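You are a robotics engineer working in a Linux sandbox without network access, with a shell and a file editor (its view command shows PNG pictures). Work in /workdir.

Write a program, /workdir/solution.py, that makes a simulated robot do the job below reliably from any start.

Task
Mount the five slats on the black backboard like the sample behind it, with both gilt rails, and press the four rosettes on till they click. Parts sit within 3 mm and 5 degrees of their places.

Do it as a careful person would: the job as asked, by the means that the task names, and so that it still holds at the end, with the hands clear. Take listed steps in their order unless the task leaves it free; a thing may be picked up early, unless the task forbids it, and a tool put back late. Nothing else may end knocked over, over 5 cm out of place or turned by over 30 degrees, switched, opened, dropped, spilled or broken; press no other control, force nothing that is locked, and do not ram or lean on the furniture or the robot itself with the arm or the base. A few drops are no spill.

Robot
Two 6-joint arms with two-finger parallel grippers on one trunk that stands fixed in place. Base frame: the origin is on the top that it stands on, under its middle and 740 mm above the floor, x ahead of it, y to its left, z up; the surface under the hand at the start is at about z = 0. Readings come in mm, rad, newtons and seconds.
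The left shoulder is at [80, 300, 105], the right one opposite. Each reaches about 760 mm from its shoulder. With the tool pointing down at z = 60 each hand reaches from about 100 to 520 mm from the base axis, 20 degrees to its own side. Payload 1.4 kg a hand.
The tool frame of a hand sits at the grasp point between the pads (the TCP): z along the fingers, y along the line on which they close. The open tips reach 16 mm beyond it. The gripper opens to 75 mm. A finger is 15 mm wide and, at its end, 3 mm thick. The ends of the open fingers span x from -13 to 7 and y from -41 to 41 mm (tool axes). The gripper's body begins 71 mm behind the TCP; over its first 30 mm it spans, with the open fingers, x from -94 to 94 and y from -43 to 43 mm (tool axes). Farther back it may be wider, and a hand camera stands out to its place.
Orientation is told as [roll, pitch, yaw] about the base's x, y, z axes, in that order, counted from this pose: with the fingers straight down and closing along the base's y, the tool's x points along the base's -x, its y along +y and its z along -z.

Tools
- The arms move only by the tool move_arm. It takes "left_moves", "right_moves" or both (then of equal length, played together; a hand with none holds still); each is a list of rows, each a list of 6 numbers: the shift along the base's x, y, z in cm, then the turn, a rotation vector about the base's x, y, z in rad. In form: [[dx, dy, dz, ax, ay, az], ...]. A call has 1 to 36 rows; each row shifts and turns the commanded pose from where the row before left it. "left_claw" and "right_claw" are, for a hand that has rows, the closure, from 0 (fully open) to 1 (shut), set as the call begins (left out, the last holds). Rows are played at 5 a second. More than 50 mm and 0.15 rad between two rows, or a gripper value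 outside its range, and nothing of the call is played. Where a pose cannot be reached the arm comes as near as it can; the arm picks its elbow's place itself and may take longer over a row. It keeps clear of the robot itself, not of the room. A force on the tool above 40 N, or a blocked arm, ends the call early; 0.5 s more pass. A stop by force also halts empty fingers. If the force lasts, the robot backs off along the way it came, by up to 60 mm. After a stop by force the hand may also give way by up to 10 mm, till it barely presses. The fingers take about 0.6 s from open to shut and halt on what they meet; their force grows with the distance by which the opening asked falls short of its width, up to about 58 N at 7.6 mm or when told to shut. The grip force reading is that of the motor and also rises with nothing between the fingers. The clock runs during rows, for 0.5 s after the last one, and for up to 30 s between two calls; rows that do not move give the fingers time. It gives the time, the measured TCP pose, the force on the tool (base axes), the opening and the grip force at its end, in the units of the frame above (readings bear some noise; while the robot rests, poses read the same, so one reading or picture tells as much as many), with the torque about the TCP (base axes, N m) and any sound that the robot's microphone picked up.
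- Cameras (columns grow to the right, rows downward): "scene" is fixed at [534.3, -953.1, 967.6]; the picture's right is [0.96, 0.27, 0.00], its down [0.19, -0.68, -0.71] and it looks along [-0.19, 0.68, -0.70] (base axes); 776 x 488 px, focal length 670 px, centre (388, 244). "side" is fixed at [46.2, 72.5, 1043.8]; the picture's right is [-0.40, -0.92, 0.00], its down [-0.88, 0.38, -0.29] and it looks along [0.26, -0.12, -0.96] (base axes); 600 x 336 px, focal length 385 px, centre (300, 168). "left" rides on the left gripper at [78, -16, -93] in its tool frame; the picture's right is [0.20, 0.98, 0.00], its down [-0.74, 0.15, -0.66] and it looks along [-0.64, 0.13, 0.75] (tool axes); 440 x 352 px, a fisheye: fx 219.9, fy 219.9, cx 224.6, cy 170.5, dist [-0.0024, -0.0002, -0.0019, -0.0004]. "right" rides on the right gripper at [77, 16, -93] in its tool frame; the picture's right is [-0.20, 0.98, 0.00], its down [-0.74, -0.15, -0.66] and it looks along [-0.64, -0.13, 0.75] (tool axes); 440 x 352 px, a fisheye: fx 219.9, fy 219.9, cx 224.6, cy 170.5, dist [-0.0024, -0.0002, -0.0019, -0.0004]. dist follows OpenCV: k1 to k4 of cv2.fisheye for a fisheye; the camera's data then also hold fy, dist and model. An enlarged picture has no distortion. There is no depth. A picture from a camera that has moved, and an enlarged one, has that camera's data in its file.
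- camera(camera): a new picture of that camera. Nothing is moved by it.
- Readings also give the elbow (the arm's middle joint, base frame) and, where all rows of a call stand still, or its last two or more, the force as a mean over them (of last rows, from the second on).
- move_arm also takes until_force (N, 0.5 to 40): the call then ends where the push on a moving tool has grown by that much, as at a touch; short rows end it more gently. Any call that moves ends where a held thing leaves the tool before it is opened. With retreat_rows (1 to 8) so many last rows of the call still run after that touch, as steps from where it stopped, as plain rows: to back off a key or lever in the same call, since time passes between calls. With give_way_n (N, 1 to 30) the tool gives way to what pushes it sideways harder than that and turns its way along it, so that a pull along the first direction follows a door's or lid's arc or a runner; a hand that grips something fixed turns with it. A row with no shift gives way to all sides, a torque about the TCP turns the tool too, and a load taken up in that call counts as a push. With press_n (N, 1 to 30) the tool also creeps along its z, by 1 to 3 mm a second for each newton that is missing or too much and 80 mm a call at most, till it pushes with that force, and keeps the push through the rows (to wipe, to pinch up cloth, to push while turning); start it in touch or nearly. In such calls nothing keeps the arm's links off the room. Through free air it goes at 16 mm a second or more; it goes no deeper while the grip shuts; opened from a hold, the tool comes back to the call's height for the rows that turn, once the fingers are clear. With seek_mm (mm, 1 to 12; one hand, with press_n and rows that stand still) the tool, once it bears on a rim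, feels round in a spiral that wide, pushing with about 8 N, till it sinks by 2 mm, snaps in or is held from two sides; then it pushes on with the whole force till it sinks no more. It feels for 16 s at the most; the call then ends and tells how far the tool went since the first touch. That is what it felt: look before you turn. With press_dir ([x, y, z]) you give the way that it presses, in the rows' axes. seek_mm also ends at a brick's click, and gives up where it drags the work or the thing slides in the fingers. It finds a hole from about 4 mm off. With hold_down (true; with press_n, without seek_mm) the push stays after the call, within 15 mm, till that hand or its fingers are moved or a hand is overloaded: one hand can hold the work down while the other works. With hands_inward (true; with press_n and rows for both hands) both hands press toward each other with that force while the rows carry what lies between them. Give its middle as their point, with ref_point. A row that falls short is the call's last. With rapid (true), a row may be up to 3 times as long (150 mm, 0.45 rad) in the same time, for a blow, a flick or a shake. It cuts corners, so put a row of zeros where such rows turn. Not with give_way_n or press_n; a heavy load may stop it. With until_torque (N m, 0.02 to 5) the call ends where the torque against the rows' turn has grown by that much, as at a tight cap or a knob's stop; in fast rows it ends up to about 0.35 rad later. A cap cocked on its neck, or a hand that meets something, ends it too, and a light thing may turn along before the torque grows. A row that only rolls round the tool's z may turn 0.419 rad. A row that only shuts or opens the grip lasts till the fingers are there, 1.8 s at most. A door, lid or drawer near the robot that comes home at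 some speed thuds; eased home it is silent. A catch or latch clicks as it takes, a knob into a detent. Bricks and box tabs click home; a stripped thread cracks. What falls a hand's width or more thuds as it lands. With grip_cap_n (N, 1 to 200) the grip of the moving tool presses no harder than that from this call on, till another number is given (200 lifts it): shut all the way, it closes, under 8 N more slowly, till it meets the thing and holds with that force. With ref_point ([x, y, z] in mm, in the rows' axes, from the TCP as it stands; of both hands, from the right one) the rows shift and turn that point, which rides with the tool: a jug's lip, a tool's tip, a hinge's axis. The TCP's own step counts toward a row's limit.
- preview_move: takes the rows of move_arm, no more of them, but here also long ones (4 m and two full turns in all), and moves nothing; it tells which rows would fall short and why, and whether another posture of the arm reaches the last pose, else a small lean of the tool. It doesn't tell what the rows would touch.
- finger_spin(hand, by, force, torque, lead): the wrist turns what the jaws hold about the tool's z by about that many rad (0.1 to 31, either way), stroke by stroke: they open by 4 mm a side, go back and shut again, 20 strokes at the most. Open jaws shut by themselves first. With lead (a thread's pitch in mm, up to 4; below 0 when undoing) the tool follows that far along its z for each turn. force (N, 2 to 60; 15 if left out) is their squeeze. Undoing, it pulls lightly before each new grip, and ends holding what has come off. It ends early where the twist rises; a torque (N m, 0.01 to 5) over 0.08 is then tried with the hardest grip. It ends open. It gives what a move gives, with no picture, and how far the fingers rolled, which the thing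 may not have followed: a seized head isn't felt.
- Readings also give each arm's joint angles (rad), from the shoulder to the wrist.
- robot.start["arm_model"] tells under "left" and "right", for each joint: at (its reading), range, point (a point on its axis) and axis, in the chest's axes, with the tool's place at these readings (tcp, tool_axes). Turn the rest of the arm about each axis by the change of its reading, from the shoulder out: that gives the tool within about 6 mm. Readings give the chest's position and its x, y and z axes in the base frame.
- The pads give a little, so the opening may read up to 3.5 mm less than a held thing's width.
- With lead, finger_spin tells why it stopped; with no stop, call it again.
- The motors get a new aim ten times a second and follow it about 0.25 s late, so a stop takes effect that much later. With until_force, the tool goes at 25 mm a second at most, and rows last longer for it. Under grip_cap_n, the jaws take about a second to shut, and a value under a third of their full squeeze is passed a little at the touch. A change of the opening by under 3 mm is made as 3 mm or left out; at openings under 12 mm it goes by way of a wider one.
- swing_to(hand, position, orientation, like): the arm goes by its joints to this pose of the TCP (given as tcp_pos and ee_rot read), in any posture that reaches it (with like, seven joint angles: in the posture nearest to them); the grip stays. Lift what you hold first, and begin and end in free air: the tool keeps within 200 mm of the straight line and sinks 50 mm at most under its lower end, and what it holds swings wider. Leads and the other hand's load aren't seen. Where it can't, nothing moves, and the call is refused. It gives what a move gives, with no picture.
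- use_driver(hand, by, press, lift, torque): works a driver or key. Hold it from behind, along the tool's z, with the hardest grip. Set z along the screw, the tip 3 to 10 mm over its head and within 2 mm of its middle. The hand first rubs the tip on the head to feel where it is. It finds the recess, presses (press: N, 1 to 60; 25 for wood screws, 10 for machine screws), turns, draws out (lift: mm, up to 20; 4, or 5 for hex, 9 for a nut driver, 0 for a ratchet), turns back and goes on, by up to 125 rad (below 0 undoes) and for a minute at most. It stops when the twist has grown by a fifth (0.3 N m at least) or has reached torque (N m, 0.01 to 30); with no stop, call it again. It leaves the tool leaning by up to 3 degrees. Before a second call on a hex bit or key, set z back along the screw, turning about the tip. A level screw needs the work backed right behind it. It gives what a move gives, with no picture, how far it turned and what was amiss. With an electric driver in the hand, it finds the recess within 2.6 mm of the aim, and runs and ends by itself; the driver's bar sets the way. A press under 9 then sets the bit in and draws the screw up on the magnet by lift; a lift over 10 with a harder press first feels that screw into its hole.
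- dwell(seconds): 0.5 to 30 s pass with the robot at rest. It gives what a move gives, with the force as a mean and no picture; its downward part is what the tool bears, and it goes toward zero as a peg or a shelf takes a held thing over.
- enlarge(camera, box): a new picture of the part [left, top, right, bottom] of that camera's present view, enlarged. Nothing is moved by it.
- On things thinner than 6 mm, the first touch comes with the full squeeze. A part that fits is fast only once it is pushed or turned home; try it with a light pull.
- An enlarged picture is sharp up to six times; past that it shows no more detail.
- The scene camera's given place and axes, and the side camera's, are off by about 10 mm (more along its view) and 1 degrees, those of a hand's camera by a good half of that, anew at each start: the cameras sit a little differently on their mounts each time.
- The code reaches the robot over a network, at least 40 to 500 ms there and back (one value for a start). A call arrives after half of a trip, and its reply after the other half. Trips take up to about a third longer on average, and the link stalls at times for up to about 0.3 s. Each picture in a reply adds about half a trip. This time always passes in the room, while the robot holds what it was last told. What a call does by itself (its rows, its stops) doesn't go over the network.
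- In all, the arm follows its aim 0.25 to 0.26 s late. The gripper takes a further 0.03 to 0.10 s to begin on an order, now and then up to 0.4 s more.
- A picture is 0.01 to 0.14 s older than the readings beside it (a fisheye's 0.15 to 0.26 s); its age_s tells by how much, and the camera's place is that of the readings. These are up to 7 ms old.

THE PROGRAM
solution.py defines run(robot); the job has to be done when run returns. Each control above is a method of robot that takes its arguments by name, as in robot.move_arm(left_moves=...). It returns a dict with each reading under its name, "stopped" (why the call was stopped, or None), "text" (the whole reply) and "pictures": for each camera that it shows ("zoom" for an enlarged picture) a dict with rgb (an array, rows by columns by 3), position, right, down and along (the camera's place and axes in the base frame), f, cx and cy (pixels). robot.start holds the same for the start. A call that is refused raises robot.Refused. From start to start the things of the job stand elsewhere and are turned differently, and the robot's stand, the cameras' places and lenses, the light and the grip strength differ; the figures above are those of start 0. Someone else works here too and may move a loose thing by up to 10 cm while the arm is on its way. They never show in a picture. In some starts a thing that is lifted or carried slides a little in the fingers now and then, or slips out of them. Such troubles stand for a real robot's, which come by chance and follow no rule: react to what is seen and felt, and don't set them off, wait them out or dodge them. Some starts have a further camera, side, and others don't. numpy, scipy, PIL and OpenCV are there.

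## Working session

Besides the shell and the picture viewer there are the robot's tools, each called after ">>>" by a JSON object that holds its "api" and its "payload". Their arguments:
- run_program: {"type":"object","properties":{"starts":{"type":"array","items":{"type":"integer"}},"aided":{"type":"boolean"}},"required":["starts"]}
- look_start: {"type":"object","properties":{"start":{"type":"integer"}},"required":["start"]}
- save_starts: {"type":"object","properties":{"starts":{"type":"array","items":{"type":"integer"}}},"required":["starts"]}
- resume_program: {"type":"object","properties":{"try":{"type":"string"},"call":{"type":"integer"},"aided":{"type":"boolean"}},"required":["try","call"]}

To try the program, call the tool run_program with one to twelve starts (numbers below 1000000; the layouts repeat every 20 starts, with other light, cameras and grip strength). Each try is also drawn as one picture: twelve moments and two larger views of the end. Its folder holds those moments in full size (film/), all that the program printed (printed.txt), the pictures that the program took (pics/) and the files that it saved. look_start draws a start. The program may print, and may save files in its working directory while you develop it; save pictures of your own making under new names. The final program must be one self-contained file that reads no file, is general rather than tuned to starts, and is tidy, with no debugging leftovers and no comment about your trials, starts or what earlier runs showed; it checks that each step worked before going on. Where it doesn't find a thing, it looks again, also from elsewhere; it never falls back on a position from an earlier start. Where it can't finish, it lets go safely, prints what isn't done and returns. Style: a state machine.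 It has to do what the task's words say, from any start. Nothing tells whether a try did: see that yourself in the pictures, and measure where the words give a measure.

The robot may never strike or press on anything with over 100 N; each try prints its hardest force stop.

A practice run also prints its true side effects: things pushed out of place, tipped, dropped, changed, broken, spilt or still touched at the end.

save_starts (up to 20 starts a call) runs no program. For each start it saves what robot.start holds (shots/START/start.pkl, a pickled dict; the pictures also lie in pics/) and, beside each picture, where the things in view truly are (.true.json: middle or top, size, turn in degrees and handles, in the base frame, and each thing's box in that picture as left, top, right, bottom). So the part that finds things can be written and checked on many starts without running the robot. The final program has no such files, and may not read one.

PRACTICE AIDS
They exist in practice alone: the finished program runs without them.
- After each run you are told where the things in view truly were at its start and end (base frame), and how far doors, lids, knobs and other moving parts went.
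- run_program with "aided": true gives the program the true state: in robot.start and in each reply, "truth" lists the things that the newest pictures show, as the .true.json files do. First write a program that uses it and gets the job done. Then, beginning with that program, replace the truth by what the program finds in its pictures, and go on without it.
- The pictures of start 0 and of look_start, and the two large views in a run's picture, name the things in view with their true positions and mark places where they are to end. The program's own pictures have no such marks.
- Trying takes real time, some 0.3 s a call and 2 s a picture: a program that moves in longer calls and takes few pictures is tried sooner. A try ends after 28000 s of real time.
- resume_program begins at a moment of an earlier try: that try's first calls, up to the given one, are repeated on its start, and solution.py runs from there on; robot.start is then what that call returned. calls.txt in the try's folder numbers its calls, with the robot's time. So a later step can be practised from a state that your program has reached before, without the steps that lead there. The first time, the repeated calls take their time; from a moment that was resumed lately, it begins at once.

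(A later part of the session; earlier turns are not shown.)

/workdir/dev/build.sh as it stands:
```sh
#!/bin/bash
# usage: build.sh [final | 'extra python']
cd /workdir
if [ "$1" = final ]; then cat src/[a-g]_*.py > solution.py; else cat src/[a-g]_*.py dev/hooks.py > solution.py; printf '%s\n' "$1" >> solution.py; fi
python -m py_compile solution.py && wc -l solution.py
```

```bash
cd /workdir && dev/sum.sh 049_2065 | cut -c1-260
```

```text
2 rosette R(162,-261 y-15 l20)->(-48,148 y60) c2.0: Ap G C Al... Lo. C Al.. Lo. C Al... Lo. C Al... Lo. C Al.. Lo. C Alr... Lo. C Alr.r. Lo Rer
138 rosette R(161,-261 y0 l20)->(195,0 y45)~ c2.8: Ap G C Al.. Lo Re
159 rosette L(190,3 y-30 l20)->(-48,148 y0) c6.3: Ap G C Al... Lo<snap> Re!
184 INSPECT.
186 FINISH end 1507s
```

```bash
cd /workdir && cp -r src tmp/src_v049 && cat src/a_geometry.py src/b_picture.py
```

```text
"""Mounts five slats and two rails on the backboard like the sample, and presses four rosettes on.

The arms' own readings are too coarse for the pins, so every step is steered by the hand cameras:
each arm is first calibrated on the backboard's pins, and each part is measured where it lies, in
the fingers and on its seat. Lengths are in millimetres. The world frame lies on the table under
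the middle of the pins, with x toward the sample and z up.
"""

import copy
import itertools
import re
from collections import Counter
from dataclasses import dataclass, field, replace
from enum import Enum, auto

import cv2
import numpy as np
from scipy.optimize import least_squares, linear_sum_assignment
from scipy.spatial import ConvexHull
from scipy.spatial.transform import Rotation

# ----------------------------------------------------------------------------
# Rigid poses (4 x 4 matrices) and convex bodies
# ----------------------------------------------------------------------------

UP = np.array([0.0, 0.0, 1.0])
TOOL_DOWN = np.diag([-1.0, 1.0, -1.0])
inv = np.linalg.inv
norm = np.linalg.norm


def unit(vectors):
    return vectors / (norm(vectors, axis=-1, keepdims=True) + 1e-12)


def rotation(vector):
    return cv2.Rodrigues(np.array(vector, float))[0]


def rotation_vector(frame):
    return Rotation.from_matrix(frame[:3, :3]).as_rotvec()


def pose(place, axes=None):
    result = np.eye(4)
    result[:3, 3] = place
    if axes is not None:
        result[:3, :3] = axes
    return result


def flat_pose(x, y, z, yaw=0.0):
    return pose([x, y, z], rotation(yaw * UP))


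def tool_pose(place, yaw=0.0, lean=0.0, roll=0.0):
    """Fingers down, facing along yaw, leaning forward by lean and sideways by roll."""
    return pose(place, Rotation.from_euler("xyz", [roll, -lean, yaw]).as_matrix() @ TOOL_DOWN)


def tool_angles(frame):
    """Yaw, lean and roll, as tool_pose takes them."""
    roll, pitch, yaw = Rotation.from_matrix(frame[:3, :3] @ TOOL_DOWN).as_euler("xyz")
    return np.array([yaw, -pitch, roll])


def apply(frame, points):
    return np.asarray(points, float) @ frame[:3, :3].T + frame[:3, 3]


def nudged(frame, twist):
    """The frame shifted and turned about its own origin, in its own axes."""
    return frame @ pose(twist[:3], rotation(twist[3:]))


def twist_between(start, end):
    """The twist with which nudged(start, twist) is end."""
    step = inv(start) @ end
    return np.r_[step[:3, 3], rotation_vector(step)]


def raised(frame, height):
    return pose(height * UP) @ frame


def yaw_of(frame):
    return np.arctan2(frame[1, 0], frame[0, 0])


def tilt_of(frame):
    return np.arccos(np.clip(frame[2, 2], -1.0, 1.0))


def wrapped(angle):
    return (angle + np.pi) % (2 * np.pi) - np.pi


def grid(*axes):
    return np.array(list(itertools.product(*axes)), float)


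def ring(radius, height, count=8):
    angle = np.arange(count) * 2 * np.pi / count
    return np.c_[radius * np.cos(angle), radius * np.sin(angle), np.full(count, height)]


class Solid:
    """A convex body: the hull of the given groups of corners."""

    def __init__(self, *corners):
        self.corners = np.vstack(corners)
        self.hull = ConvexHull(self.corners)
        self.planes = np.unique(self.hull.equations.round(4), axis=0)

    def skin(self, spacing=6.0):
        """Points along the body's edges."""
        edges = {tuple(sorted(pair)) for face in self.hull.simplices for pair in itertools.combinations(face, 2)}
        ends = self.corners[np.array(list(edges))]
        points = np.vstack([np.linspace(a, b, int(norm(b - a) / spacing) + 2) for a, b in ends])
        return np.unique(points.round(1), axis=0)

    def distance(self, points):
        """How far outside the points lie, at the least; negative inside."""
        return (points @ self.planes[:, :3].T + self.planes[:, 3]).max(axis=1)

    def hides(self, eye, points, margin):
        """Which of the points the body, grown by margin, hides from the eye."""
        start = self.planes[:, :3] @ eye + self.planes[:, 3] - margin
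        slope = (points - eye) @ self.planes[:, :3].T
        crossing = -start / np.where(np.abs(slope) < 1e-9, 1e-9, slope)
        enters = np.where(slope < 0, crossing, 0.0).max(axis=1)
        leaves = np.where(slope >= 0, crossing, 1.0).min(axis=1)
        return enters < leaves


# ----------------------------------------------------------------------------
# Pictures, and fitting outlines to their edges
# ----------------------------------------------------------------------------

TOO_DARK = 22.0
# From this much green on, a colour may be that of a light mirrored in the part.
GLARE = 200.0


class Picture:
    """One picture with its lens. Points are given in the camera's own axes."""

    def __init__(self, data, gains=1.0):
        self.rgb = (np.asarray(data["rgb"]) * gains).astype(np.float32)
        self.focal = np.array([data["f"], data.get("fy", data["f"])], float)
        self.centre = np.array([data["cx"], data["cy"]], float) - 0.5
        self.fisheye = data.get("dist")
        axes = np.array([data["right"], data["down"], data["along"]], float).T
        self.told_pose = pose(data["position"], Rotation.from_matrix(axes).as_matrix())
        self.size = np.array(self.rgb.shape[1::-1])
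        self.smooth = cv2.GaussianBlur(self.rgb, (0, 0), 0.6 if self.fisheye is not None else 0.9)
        lit = (self.rgb.max(axis=2) > 3).astype(np.uint8)
        self.lit = cv2.erode(cv2.dilate(lit, np.ones((7, 7))), np.ones((15, 15))) > 0

    def with_colours(self, smooth):
        picture = copy.copy(self)
        picture.smooth = smooth.astype(np.float32)
        return picture

    def project(self, points):
        if self.fisheye is None:
            return self.centre + self.focal * points[..., :2] / np.maximum(points[..., 2:], 1e-3)
        radius = norm(points[..., :2], axis=-1, keepdims=True) + 1e-9
        angle = np.arctan2(radius, points[..., 2:])
        bent = angle * (1 + sum(k * angle ** (2 * n + 2) for n, k in enumerate(self.fisheye)))
        bent = np.where(angle < 1.4, bent, 10.0)
        return self.centre + self.focal * bent * points[..., :2] / radius

    def rays(self, pixels):
        plane = (np.asarray(pixels, float) - self.centre) / self.focal
        if self.fisheye is None:
            return unit(np.c_[plane, np.ones(len(plane))])
        bent = angle = norm(plane, axis=1) + 1e-9
        for _ in range(4):
            angle = bent / (1 + sum(k * angle ** (2 * n + 2) for n, k in enumerate(self.fisheye)))
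        return np.c_[plane * (np.sin(angle) / bent)[:, None], np.cos(angle)]

    def shows(self, pixels, border=3):
        inside = ((pixels >= border) & (pixels <= self.size - 1 - border)).all(axis=-1)
        spot = np.clip(pixels, 0, self.size - 1).astype(int)
        return inside & self.lit[spot[..., 1], spot[..., 0]]

    def colours(self, pixels):
        """Colours at a two-dimensional array of pixel places."""
        return cv2.remap(self.smooth, pixels.astype(np.float32), None, cv2.INTER_LINEAR,
                         borderMode=cv2.BORDER_REPLICATE)


@dataclass
class Outline:
    """Points on a body's edges. Seen from the eye, the edge runs counterclockwise round the
    side on which the channel, a mix of red, green, blue and perhaps gildedness, is the higher."""

    points: np.ndarray
    tangents: np.ndarray
    channels: np.ndarray
    weights: np.ndarray

    @staticmethod
    def of(points, tangents, channel, weight=1.0):
        count = len(points)
        return Outline(np.asarray(points, float), np.broadcast_to(tangents, (count, 3)),
                       np.broadcast_to(np.r_[channel, 0][:4], (count, 4)), np.full(count, weight))

    @staticmethod
    def joined(outlines):
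        return Outline(*(np.concatenate(column) for column in zip(*(vars(o).values() for o in outlines))))

    def only(self, chosen):
        return Outline(*(column[chosen] for column in vars(self).values()))

    def moved(self, frame):
        return Outline(apply(frame, self.points), self.tangents @ frame[:3, :3].T, self.channels, self.weights)


def line_outline(start, end, count, channel, weight=1.0):
    start, end = np.array(start, float), np.array(end, float)
    share = (np.arange(count)[:, None] + 0.5) / count
    return Outline.of(start + share * (end - start), unit(end - start), channel, weight)


def arc_outline(centre, radius, first, last, count, channel, weight=1.0):
    angle = first + (np.arange(count) + 0.5) / count * (last - first)
    spoke = np.c_[np.cos(angle), np.sin(angle), np.zeros(count)]
    return Outline.of(centre + radius * spoke, np.sign(last - first) * np.cross(UP, spoke), channel, weight)


def turned_outline(foot, profile, eye, count, channel, weight=1.0):
    """Silhouette of an upright turned shape; profile lists (radius, height)."""
    radius, height = np.array(profile, float).T
    sight = unit(foot + UP * height.mean() - eye)
    across = unit(np.cross(sight, UP) + 1e-9)
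    angle = (np.arange(count)[:, None] + 0.5) / count * 2 * np.pi
    normal = np.cos(angle) * across + np.sin(angle) * np.cross(sight, across)
    level = (np.outer(norm(normal[:, :2], axis=1), radius) + np.outer(normal[:, 2], height)).argmax(axis=1)
    points = foot + unit(normal * [1, 1, 0]) * radius[level, None] + np.outer(height[level], UP)
    widest = height[radius == radius.max()]
    for side, rise in itertools.product((1, -1), np.arange(widest.min() + 2, widest.max(), 3.0)):
        points = np.vstack([points, foot + side * radius.max() * across + rise * UP])
        normal = np.vstack([normal, side * across])
    return Outline.of(points, np.cross(normal, sight), channel, weight)


@dataclass
class Fit:
    """A body's pose in a camera's axes, and how well the picture bears it out."""

    pose: np.ndarray
    support: float
    count: int


def gildedness(colours):
    """A measure that is the same for shaded, lit and glaring gold, and zero for other colours."""
    red, green, blue = np.moveaxis(colours, -1, 0)
    gold = np.min([green - 1.3 * blue, 2 * green - 1.1 * red, 2 * red - 1.8 * green], axis=0)
    return np.clip(np.maximum(gold, green - GLARE), 0, 25)


def edge_normals(picture, outline):
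    along = unit(picture.project(outline.points + 0.05 * outline.tangents) - picture.project(outline.points))
    return np.c_[-along[:, 1], along[:, 0]]


def find_edges(picture, outline, reach):
    """Looks for the outline's edges within reach (pixels) across it.
    Gives its normals, the edge pixels, which were found and which were in view."""
    pixels, normals = picture.project(outline.points), edge_normals(picture, outline)
    along = np.c_[normals[:, 1], -normals[:, 0]]
    steps = np.arange(-round(2 * reach) - 4, round(2 * reach) + 5) * 0.5
    track = pixels[:, None] + steps[None, :, None] * normals[:, None]
    colours = sum(picture.colours(track + s * along[:, None]) for s in (-0.7, 0.7)) / 2
    gilded = gildedness(colours)
    level = np.einsum("nsc,nc->ns", np.dstack([colours, gilded]), outline.channels)
    fall, steps = level[:, :-4] - level[:, 4:], steps[2:-2]
    peak = np.zeros(fall.shape, bool)
    peak[:, 1:-1] = (fall[:, 1:-1] >= fall[:, :-2]) & (fall[:, 1:-1] > fall[:, 2:])
    best = (fall * peak * np.exp(-0.5 * (steps / reach) ** 2)).argmax(axis=1)
    rows = np.arange(len(best))
    strength = fall[rows, best] * peak[rows, best]
    mass = np.clip(fall - 0.65 * strength[:, None], 0, None) * (np.abs(steps - steps[best, None]) < 1.6)
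    offset = (mass * steps).sum(axis=1) / (mass.sum(axis=1) + 1e-9)
    gold_on_gold = (outline.channels[:, 3] > 0) & (gilded[:, -4:].mean(axis=1) > 12)
    in_view = picture.shows(pixels) & (outline.points[:, 2] > 5) & (colours.max(axis=(1, 2)) > TOO_DARK) & ~gold_on_gold
    return normals, pixels + offset[:, None] * normals, in_view & (strength > 3.0), in_view


def fit_outline(pictures, outline_for, guess, spread, slack=(5.0, 3.0, 1.5, 0.8), anchor=None):
    """Fits a body's pose in the axes of the camera that took the pictures.

    outline_for(pose) gives the body's visible outline in its own frame. spread is the
    doubt in the anchor (the guess, unless given) along and about the body's axes.
    slack lists, round by round, how many millimetres the edges are looked for."""
    current, anchor = guess, guess if anchor is None else anchor
    prior = np.diag(np.asarray(spread, float) ** -2)
    for millimetres in slack:
        outline = outline_for(current)
        if len(outline.points) < 6:
            return Fit(current, 0.0, 0)
        placed, matches, shown = outline.moved(current), [], []
        for picture in pictures:
            scale = picture.focal[0] / np.median(norm(placed.points, axis=1))
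            reach = float(np.clip(millimetres * scale, 2.0, 30.0))
            normals, edges, found, in_view = find_edges(picture, placed, reach)
            grain = max(1.0, 0.2 * scale)
            matches.append((picture, outline.only(found), normals[found], edges[found], reach, grain))
            shown.append(max(in_view.sum(), 1))
        for tightness in (0.6, 0.35, 0.2):
            information, pull, hits = prior.copy(), prior @ twist_between(current, anchor), []
            for picture, part, normals, edges, reach, grain in matches:
                points = apply(current, part.points)
                pixels = picture.project(points)
                slope = np.stack([((picture.project(points + 0.01 * axis) - pixels) * normals).sum(axis=1) * 100
                                  for axis in current[:3, :3].T], axis=1)
                jacobian = np.c_[slope, np.cross(part.points, slope)]
                miss = ((edges - pixels) * normals).sum(axis=1)
                weight = part.weights / (1 + (miss / max(0.6 * grain, tightness * reach)) ** 2) ** 2
                weight /= max(grain, reach / 4) ** 2
                information += jacobian.T @ (weight[:, None] * jacobian)
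                pull += jacobian.T @ (weight * miss)
                hits.append((np.abs(miss) < max(1.0, 0.4 * reach)).sum())
            current = nudged(current, np.linalg.solve(information, pull))
    return Fit(current, np.average(np.divide(hits, shown), weights=np.minimum(shown, 25)), sum(hits))
```

```bash
cd /workdir && cat src/e_seeing.py
```

```text
# ----------------------------------------------------------------------------
# What is known of the scene, and looking at it
# ----------------------------------------------------------------------------

TABLE_DOUBT = 6.5


def on_table(frame):
    return flat_pose(*frame[:2, 3], 0.0, yaw_of(frame))


def levelled(frame):
    """A measured pose, put flat on the table if that is where it lies."""
    return on_table(frame) if frame[2, 3] < TABLE_DOUBT and tilt_of(frame) < 0.05 else frame


@dataclass
class Search:
    """How a part is looked for: the doubt along and about its axes, and how far off its edges may lie."""

    doubt: tuple
    reach: float


@dataclass(eq=False)
class Part:
    """A part of the job: the seats it may take, where it was last seen, the seat it is on,
    and how often each grasp and each arm has failed with it."""

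    shape: object
    seats: list
    pose: np.ndarray = None
    seat: np.ndarray = None
    clicked: bool = False
    tries: int = 0
    failures: Counter = field(default_factory=Counter)
    false_places: list = field(default_factory=list)


class Scene:
    def __init__(self):
        self.parts = []
        self.other_wood = None
        self.sample = Sample.behind_board
        self.sample_parts = ([(Rail(), seat) for seat in Backboard.rail_seats()]
                             + [(Rosette(), seat) for seat in Backboard.rosette_seats()])

    def sample_solids(self):
        return ([(solid, self.sample) for solid in Sample.solids]
                + [(shape.solid, self.sample @ Sample.board @ seat) for shape, seat in self.sample_parts])

    def part_solids(self, without=()):
        return [(part.shape.solid, part.pose) for part in self.parts if part.pose is not None and part not in without]

    def mounted(self):
        return [part for part in self.parts if part.seat is not None]

    def free_seats(self, part):
        taken = [other.seat for other in self.mounted() if other is not part]
        return [seat for seat in part.seats if not any(np.allclose(seat, other) for other in taken)]


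class View:
    """What a hand's camera sees from where its arm stands."""

    def __init__(self, arm, scene):
        self.arm, self.scene = arm, scene
        self.pictures = [arm.photograph()]
        self.tool = arm.tool
        opening = max(arm.opening, arm.held.shape.width - 1 if arm.held else 0)
        self.hand = Gripper.fingers(opening) + [Gripper.body]

    @property
    def camera(self):
        return self.tool @ self.arm.eye

    def aim(self, goal):
        """The goal as the arm has to be told it, given where this view puts the tool."""
        return self.arm.tool @ inv(self.tool) @ goal

    def zoom(self, points, border=10):
        """Adds an enlarged picture of the given world points."""
        picture = self.pictures[0]
        pixels = picture.project(apply(inv(self.camera), points))
        low, high = pixels.min(axis=0) - border, pixels.max(axis=0) + border
        side = np.clip((high - low).max(), 76, 230)
        corner = np.clip((low + high - side) / 2, 0, picture.size - side)
        self.pictures.append(self.arm.enlarge(np.r_[corner, corner + side]))

    def unhidden(self, points, camera, solids, with_held=True):
        """Which world points neither the hand nor the given solids hide from the camera."""
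        tool = camera @ inv(self.arm.eye)
        blockers = [(solid, tool, 1.5) for solid in self.hand]
        blockers += [(solid, raised(frame, -1.5), 1.0) for solid, frame in solids]
        if self.arm.held and with_held:
            blockers.append((self.arm.held.shape.solid, tool @ self.arm.grip, 2.0))
        shown = np.ones(len(points), bool)
        for solid, frame, margin in blockers:
            back = inv(frame)
            shown &= ~solid.hides(apply(back, camera[:3, 3]), apply(back, points), margin)
        return shown

    def shown(self, points, camera, part=None):
        solids = self.scene.part_solids(without=(part, self.arm.held)) + self.scene.sample_solids()
        return self.unhidden(points, camera, solids, part is not self.arm.held)

    def edges(self, shape, frame, camera, part=None):
        """The visible outline, in the world, of a shape that stands at the frame."""
        outline = shape.outline(apply(inv(frame), camera[:3, 3])).moved(frame)
        return outline.only(self.shown(outline.points, camera, part))

    def fit(self, edges_from, guess, spread, slack):
        """Fits a body's world pose; edges_from(camera) gives its outline when it stands at the guess."""
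        fit = fit_outline(self.pictures, lambda seen: edges_from(guess @ inv(seen)).moved(inv(guess)),
                          inv(self.camera) @ guess, spread, slack)
        return Fit(self.camera @ fit.pose, fit.support, fit.count)

    def paint_at(self, part, points):
        """How well the colours at world points match the part's paint, from -1 to 1; 0 where they don't show."""
        colours = np.zeros(points.shape)
        for picture in self.pictures:
            pixels = picture.project(apply(inv(self.camera), points))
            colours = np.where(picture.shows(pixels)[:, None], picture.colours(pixels[None])[0], colours)
        match = 2 * paint_share(colours[None], part.shape.patches[0].paint)[0] - 1
        telling = (colours.max(axis=1) > TOO_DARK) & ((colours[:, 1] < GLARE) | (match > 0))
        return match * telling * self.shown(points, self.camera, part)

    def has_paint(self, part, frame):
        """Whether the colours where the part would stand are its own."""
        patch = part.shape.patches[0]
        spots = grid(np.linspace(patch.start, patch.end, 24), np.linspace(-0.5, 0.5, 9) * patch.width, [10.0])
        match = self.paint_at(part, apply(frame, spots[patch.distance(spots) < -3]))
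        return np.count_nonzero(match) > 8 and match[match != 0].mean() > -0.4

    def starts(self, part, guess):
        """Poses from which to fit: the guess, and for a long part also the guess shifted along to its paint."""
        if part.shape.pressed:
            return [guess]
        patch, shifts = part.shape.patches[0], np.arange(-110, 111, 2)
        along = np.arange(patch.start + shifts[0], patch.end + shifts[-1], 2)
        match = self.paint_at(part, apply(guess, grid(along, range(-10, 11, 4), [part.shape.paint_height])))
        scores = np.convolve(match.reshape(len(along), -1).max(axis=1), np.ones(len(along) - len(shifts) + 1), "valid")
        shift = shifts[(scores - np.abs(shifts) / 50).argmax()]
        return [guess] + [guess @ pose([shift, 0, 0])] * int(abs(shift) > 3)

    def measure(self, part, guess, *searches):
        """The part's world pose, or None if it isn't there. The searches are tried in turn till one is clear."""
        best, bar, found_by = None, part.shape.least_support, None
        for search in searches:
            slack = [step for step in (14.0, 10.0, 7.0, 4.5, 3.0, 2.0, 1.2, 0.7) if step <= search.reach]
            for start in [each @ turn for each in self.starts(part, guess) for turn in part.shape.lookalikes]:
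                fit = self.fit(lambda camera: self.edges(part.shape, start, camera, part), start, search.doubt, slack)
                # A later search has to do markedly better than an earlier one.
                needed = bar + 0.08 * (found_by not in (None, search))
                sunk = apply(fit.pose, part.shape.solid.corners)[:, 2].min() < -1.5 * TABLE_DOUBT
                if fit.support > needed and fit.count > 25 and not sunk and self.has_paint(part, fit.pose):
                    best, bar, found_by = fit.pose, fit.support, search
            if bar > 0.8:
                break
        return best

    def register(self, doubt=3.0, slack=(4.0, 2.5, 1.5, 0.8)):
        """Corrects the tool's pose by the backboard and what is mounted on it; gives the fit."""
        def landmarks(camera):
            return Outline.joined([self.edges(Backboard, np.eye(4), camera)]
                                  + [self.edges(part.shape, part.pose, camera, part)
                                     for part in self.scene.mounted() if part is not self.arm.held])

        fit = self.fit(landmarks, np.eye(4), doubt * np.array([1, 1, 1, 0.003, 0.003, 0.003]), slack)
        if fit.support > 0.5 and fit.count > 40:
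            self.tool = inv(fit.pose) @ self.tool
            return True
        return False

    def stud_spots(self):
        """The pixels of small warm spots on a grey ground."""
        colours = self.pictures[0].smooth
        spots = cv2.morphologyEx((colours @ WARM).astype(np.float32), cv2.MORPH_TOPHAT, np.ones((17, 17))) > 13
        warmth = (colours[..., 0] - colours[..., 2]) / (colours[..., 0] + colours[..., 2] + 10)
        grey = cv2.blur((np.abs(warmth) < 0.11).astype(np.float32), (21, 21))
        _, _, stats, middles = cv2.connectedComponentsWithStats(spots.astype(np.uint8))
        area = stats[:, cv2.CC_STAT_AREA]
        return middles[(area > 5) & (area < 500) & (grey[tuple(middles.astype(int).T[::-1])] > 0.4)]

    def find_backboard(self, reach):
        """Corrects the tool's pose by the pattern of pins, which is looked for within reach."""
        picture, camera, spots = self.pictures[0], self.camera, self.stud_spots()
        rays = picture.rays(spots) @ camera[:3, :3].T
        spots, rays = spots[rays[:, 2] < -0.3], rays[rays[:, 2] < -0.3]
        places = camera[:3, 3] + rays * (Backboard.studs[0, 2] - camera[2, 3]) / rays[:, 2:]

        def gaps(board):
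            return picture.project(apply(inv(camera) @ board, Backboard.studs))[:, None] - spots

        def agreement(board, tolerance=3.5):
            return np.exp(-(norm(gaps(board), axis=2).min(axis=1) / tolerance) ** 2).sum()

        def merit(board):
            """Pins that are there count for a placing of the board, pins that should show against it."""
            pins = apply(board, Backboard.studs[:len(Backboard.pins)])
            due = picture.shows(picture.project(apply(inv(camera), pins))) & self.unhidden(pins, camera, [])
            return 2 * agreement(board) - due.sum()

        def refined(board):
            twist, doubt = np.zeros(6), np.array([15, 15, 10, 0.06, 0.06, 0.1])
            for gate in (14, 9, 5):
                apart = norm(gaps(nudged(board, twist)), axis=2)
                near = np.flatnonzero(apart.min(axis=1) < gate)
                pairs = near, apart[near].argmin(axis=1)
                twist = least_squares(lambda x: np.r_[gaps(nudged(board, x))[pairs].ravel(), x / doubt],
                                      twist, loss="soft_l1", max_nfev=10).x
            return nudged(board, twist)

        guesses = [pose(place) @ flat_pose(0, 0, 0, yaw) @ pose(-pin) for place in places
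                   for pin in Backboard.studs[:len(Backboard.pins)] for yaw in (-0.08, 0.0, 0.08)]
        guesses = [board for board in guesses if norm(board[:3, 3]) < reach]
        if not guesses:
            return False
        guesses.sort(key=lambda board: -agreement(board, 10))
        board = max(map(refined, guesses[:12]), key=agreement)
        neighbours = [refined(board @ pose([0, step, 0])) for step in (54, -54) if reach > 54]
        board, *others = sorted([board] + neighbours, key=merit, reverse=True)
        if agreement(board) < 4.5 or (others and merit(board) < max(merit(others[0]) + 1.5, 5.0)):
            return False
        self.tool = inv(board) @ self.tool
        return self.register(doubt=10.0)

    def read_sample(self):
        """Finds the sample and gives its slats' colours from left to right, or None."""
        picture, colours = self.pictures[0], list(Slat.lengths)
        robes = np.array([apply(Sample.board @ seat, grid([-25, -15, 15, 25], [-13, 0, 13], [THICKNESS]))
                          for seat in Backboard.slat_seats()])

        def reading(stand):
            seen = picture.colours(picture.project(apply(inv(self.camera) @ stand, robes)))
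            shares = np.array([paint_share(seen, colour).mean(axis=1) for colour in colours]).T
            columns, order = linear_sum_assignment(-shares)
            return shares[columns, order], [colours[index] for index in order]

        stands = [pose(shift) @ Sample.behind_board for shift in grid(range(-60, 61, 10), range(-90, 91, 6), [0])]
        stand = max(stands, key=lambda each: reading(each)[0].sum() - norm(each - Sample.behind_board) / 200)
        shares, order = reading(stand)
        if shares.min() < 0.25:
            return None
        slats = [(Slat(colour), seat) for colour, seat in zip(order, Backboard.slat_seats())]

        def outline(camera):
            pieces = [(shape, stand @ Sample.board @ seat) for shape, seat in slats + self.scene.sample_parts]
            outlines = []
            for shape, frame in pieces[:7]:
                edges = shape.outline(apply(inv(frame), camera[:3, 3])).moved(frame)
                others = [(other.solid, place) for other, place in pieces if other is not shape]
                outlines.append(edges.only(self.unhidden(edges.points, camera, others)))
            return Outline.joined(outlines)

        fit = self.fit(outline, stand, [20, 20, 2, 0.005, 0.005, 0.05], (12.0, 8.0, 5.0, 3.0, 2.0))
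        self.scene.sample = flat_pose(*fit.pose[:2, 3], 0, yaw_of(fit.pose))
        return order


class TableMap:
    """The table seen from above, pieced together from the sharpest views of each spot."""

    step = 3.0

    def __init__(self, scene):
        xs, ys = np.arange(-270, 430, self.step), np.arange(-570, 571, self.step)
        self.scene = scene
        self.points = grid(xs, ys, [THICKNESS]).reshape(len(xs), len(ys), 3)
        self.colours = np.zeros(self.points.shape, np.float32)
        self.slopes = np.zeros(self.points.shape)
        self.sharpness = np.zeros(self.points.shape[:2])
        self.points[self.covered(Backboard.slab, np.eye(4), 0.0), 2] += Backboard.face
        for part in scene.mounted():
            self.points[self.covered(part.shape.solid, part.pose, 7.0), 2] = part.pose[2, 3] + 2 * THICKNESS

    def covered(self, solid, frame, margin):
        """The spots in which a flat body shows, given the slant at which each spot was seen."""
        near = norm(self.points - frame[:3, 3], axis=2) < np.abs(solid.corners).max() * 1.5 + 60 + 2 * frame[2, 3]
        levels = frame[2, 3] + np.array([0.0, 7.0, 14.0])[:, None, None]
        spots = self.points[near] + self.slopes[near] * (levels - self.points[near][:, 2:])
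        spots = apply(inv(frame), spots.reshape(-1, 3)) * [1, 1, 0] + 4 * UP
        near[near] = (solid.distance(spots).reshape(3, -1) < margin).any(axis=0)
        return near

    def add(self, views):
        sample = [(solid, raised(frame, 3.0)) for solid, frame in self.scene.sample_solids()]
        for view in views:
            picture, camera = view.pictures[0], view.camera
            seen = apply(inv(camera), self.points)
            pixels = picture.project(seen)
            sharpness = camera[2, 3] / norm(seen, axis=2) ** 3
            better = picture.shows(pixels) & (sharpness > np.maximum(1.05 * self.sharpness, 2e-6))
            better[better] = view.unhidden(self.points[better], camera, sample)
            self.colours[better] = picture.colours(pixels)[better]
            self.sharpness[better] = sharpness[better]
            sights = self.points[better] - camera[:3, 3]
            self.slopes[better] = sights * [1, 1, 0] / sights[:, 2:]

    def clear_of_parts(self, but=None):
        clear = np.ones(self.sharpness.shape, bool)
        for solid, frame in self.scene.part_solids(without=(but,)):
            clear &= ~self.covered(solid, frame, 3.0)
        return clear

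    def other_wood(self):
        """The spots round bare wood that is no part of the job."""
        spots = (paint_share(self.colours, "bare") > 0.3) & self.clear_of_parts()
        return cv2.dilate(spots.astype(np.uint8), np.ones((7, 7))) > 0

    def find(self, part, shape):
        """Where the map looks most like the part in that shape, away from other things, and how alike (1 at best)."""
        trust = 1.0 * self.clear_of_parts(but=part)
        if shape.face_down:
            trust[self.scene.other_wood] = 0.0
        trust *= 0.7 ** np.maximum(sum(self.covered(shape.solid, place, 3.0) for place in part.false_places) - 1, 0)
        shares = [paint_share(self.colours, patch.paint) * trust for patch in shape.patches]
        reach = int((np.abs(shape.solid.corners).max() + 14) / self.step)
        offsets = grid(*[np.arange(-reach, reach + 1) * self.step] * 2, [0]).reshape(2 * reach + 1, -1, 3)
        found, best = None, 0.25
        for yaw in shape.yaws:
            score = 0.0
            for patch, share in zip(shape.patches, shares):
                distance = patch.distance(offsets @ rotation(yaw * UP))
                inside, around = distance < -1.5, (distance > 4) & (distance < 12)
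                stencil = patch.weight * (inside / inside.sum() - 1.3 * around / around.sum())
                score = score + cv2.filter2D(share, -1, stencil.astype(np.float32), borderType=cv2.BORDER_CONSTANT)
            spot = np.unravel_index(score.argmax(), score.shape)
            if score[spot] > best:
                place = self.points[spot] + self.slopes[spot] * (shape.paint_height - THICKNESS)
                found, best = flat_pose(*place - THICKNESS * UP, yaw), score[spot]
        return found, best
```

```bash
cd /workdir && dev/build.sh final && awk 'length>120' solution.py | wc -l && grep -nE "open\(|pickle|imwrite|truth|_RESUME|TODO" solution.py; python -m pyflakes solution.py 2>&1 | head; md5sum solution.py; cp solution.py tmp/final_v050.py
```

```text
1973 solution.py
0
python3.13: No module named pyflakes
0aedbd91327d2ef722cb724cbf960907  solution.py
```

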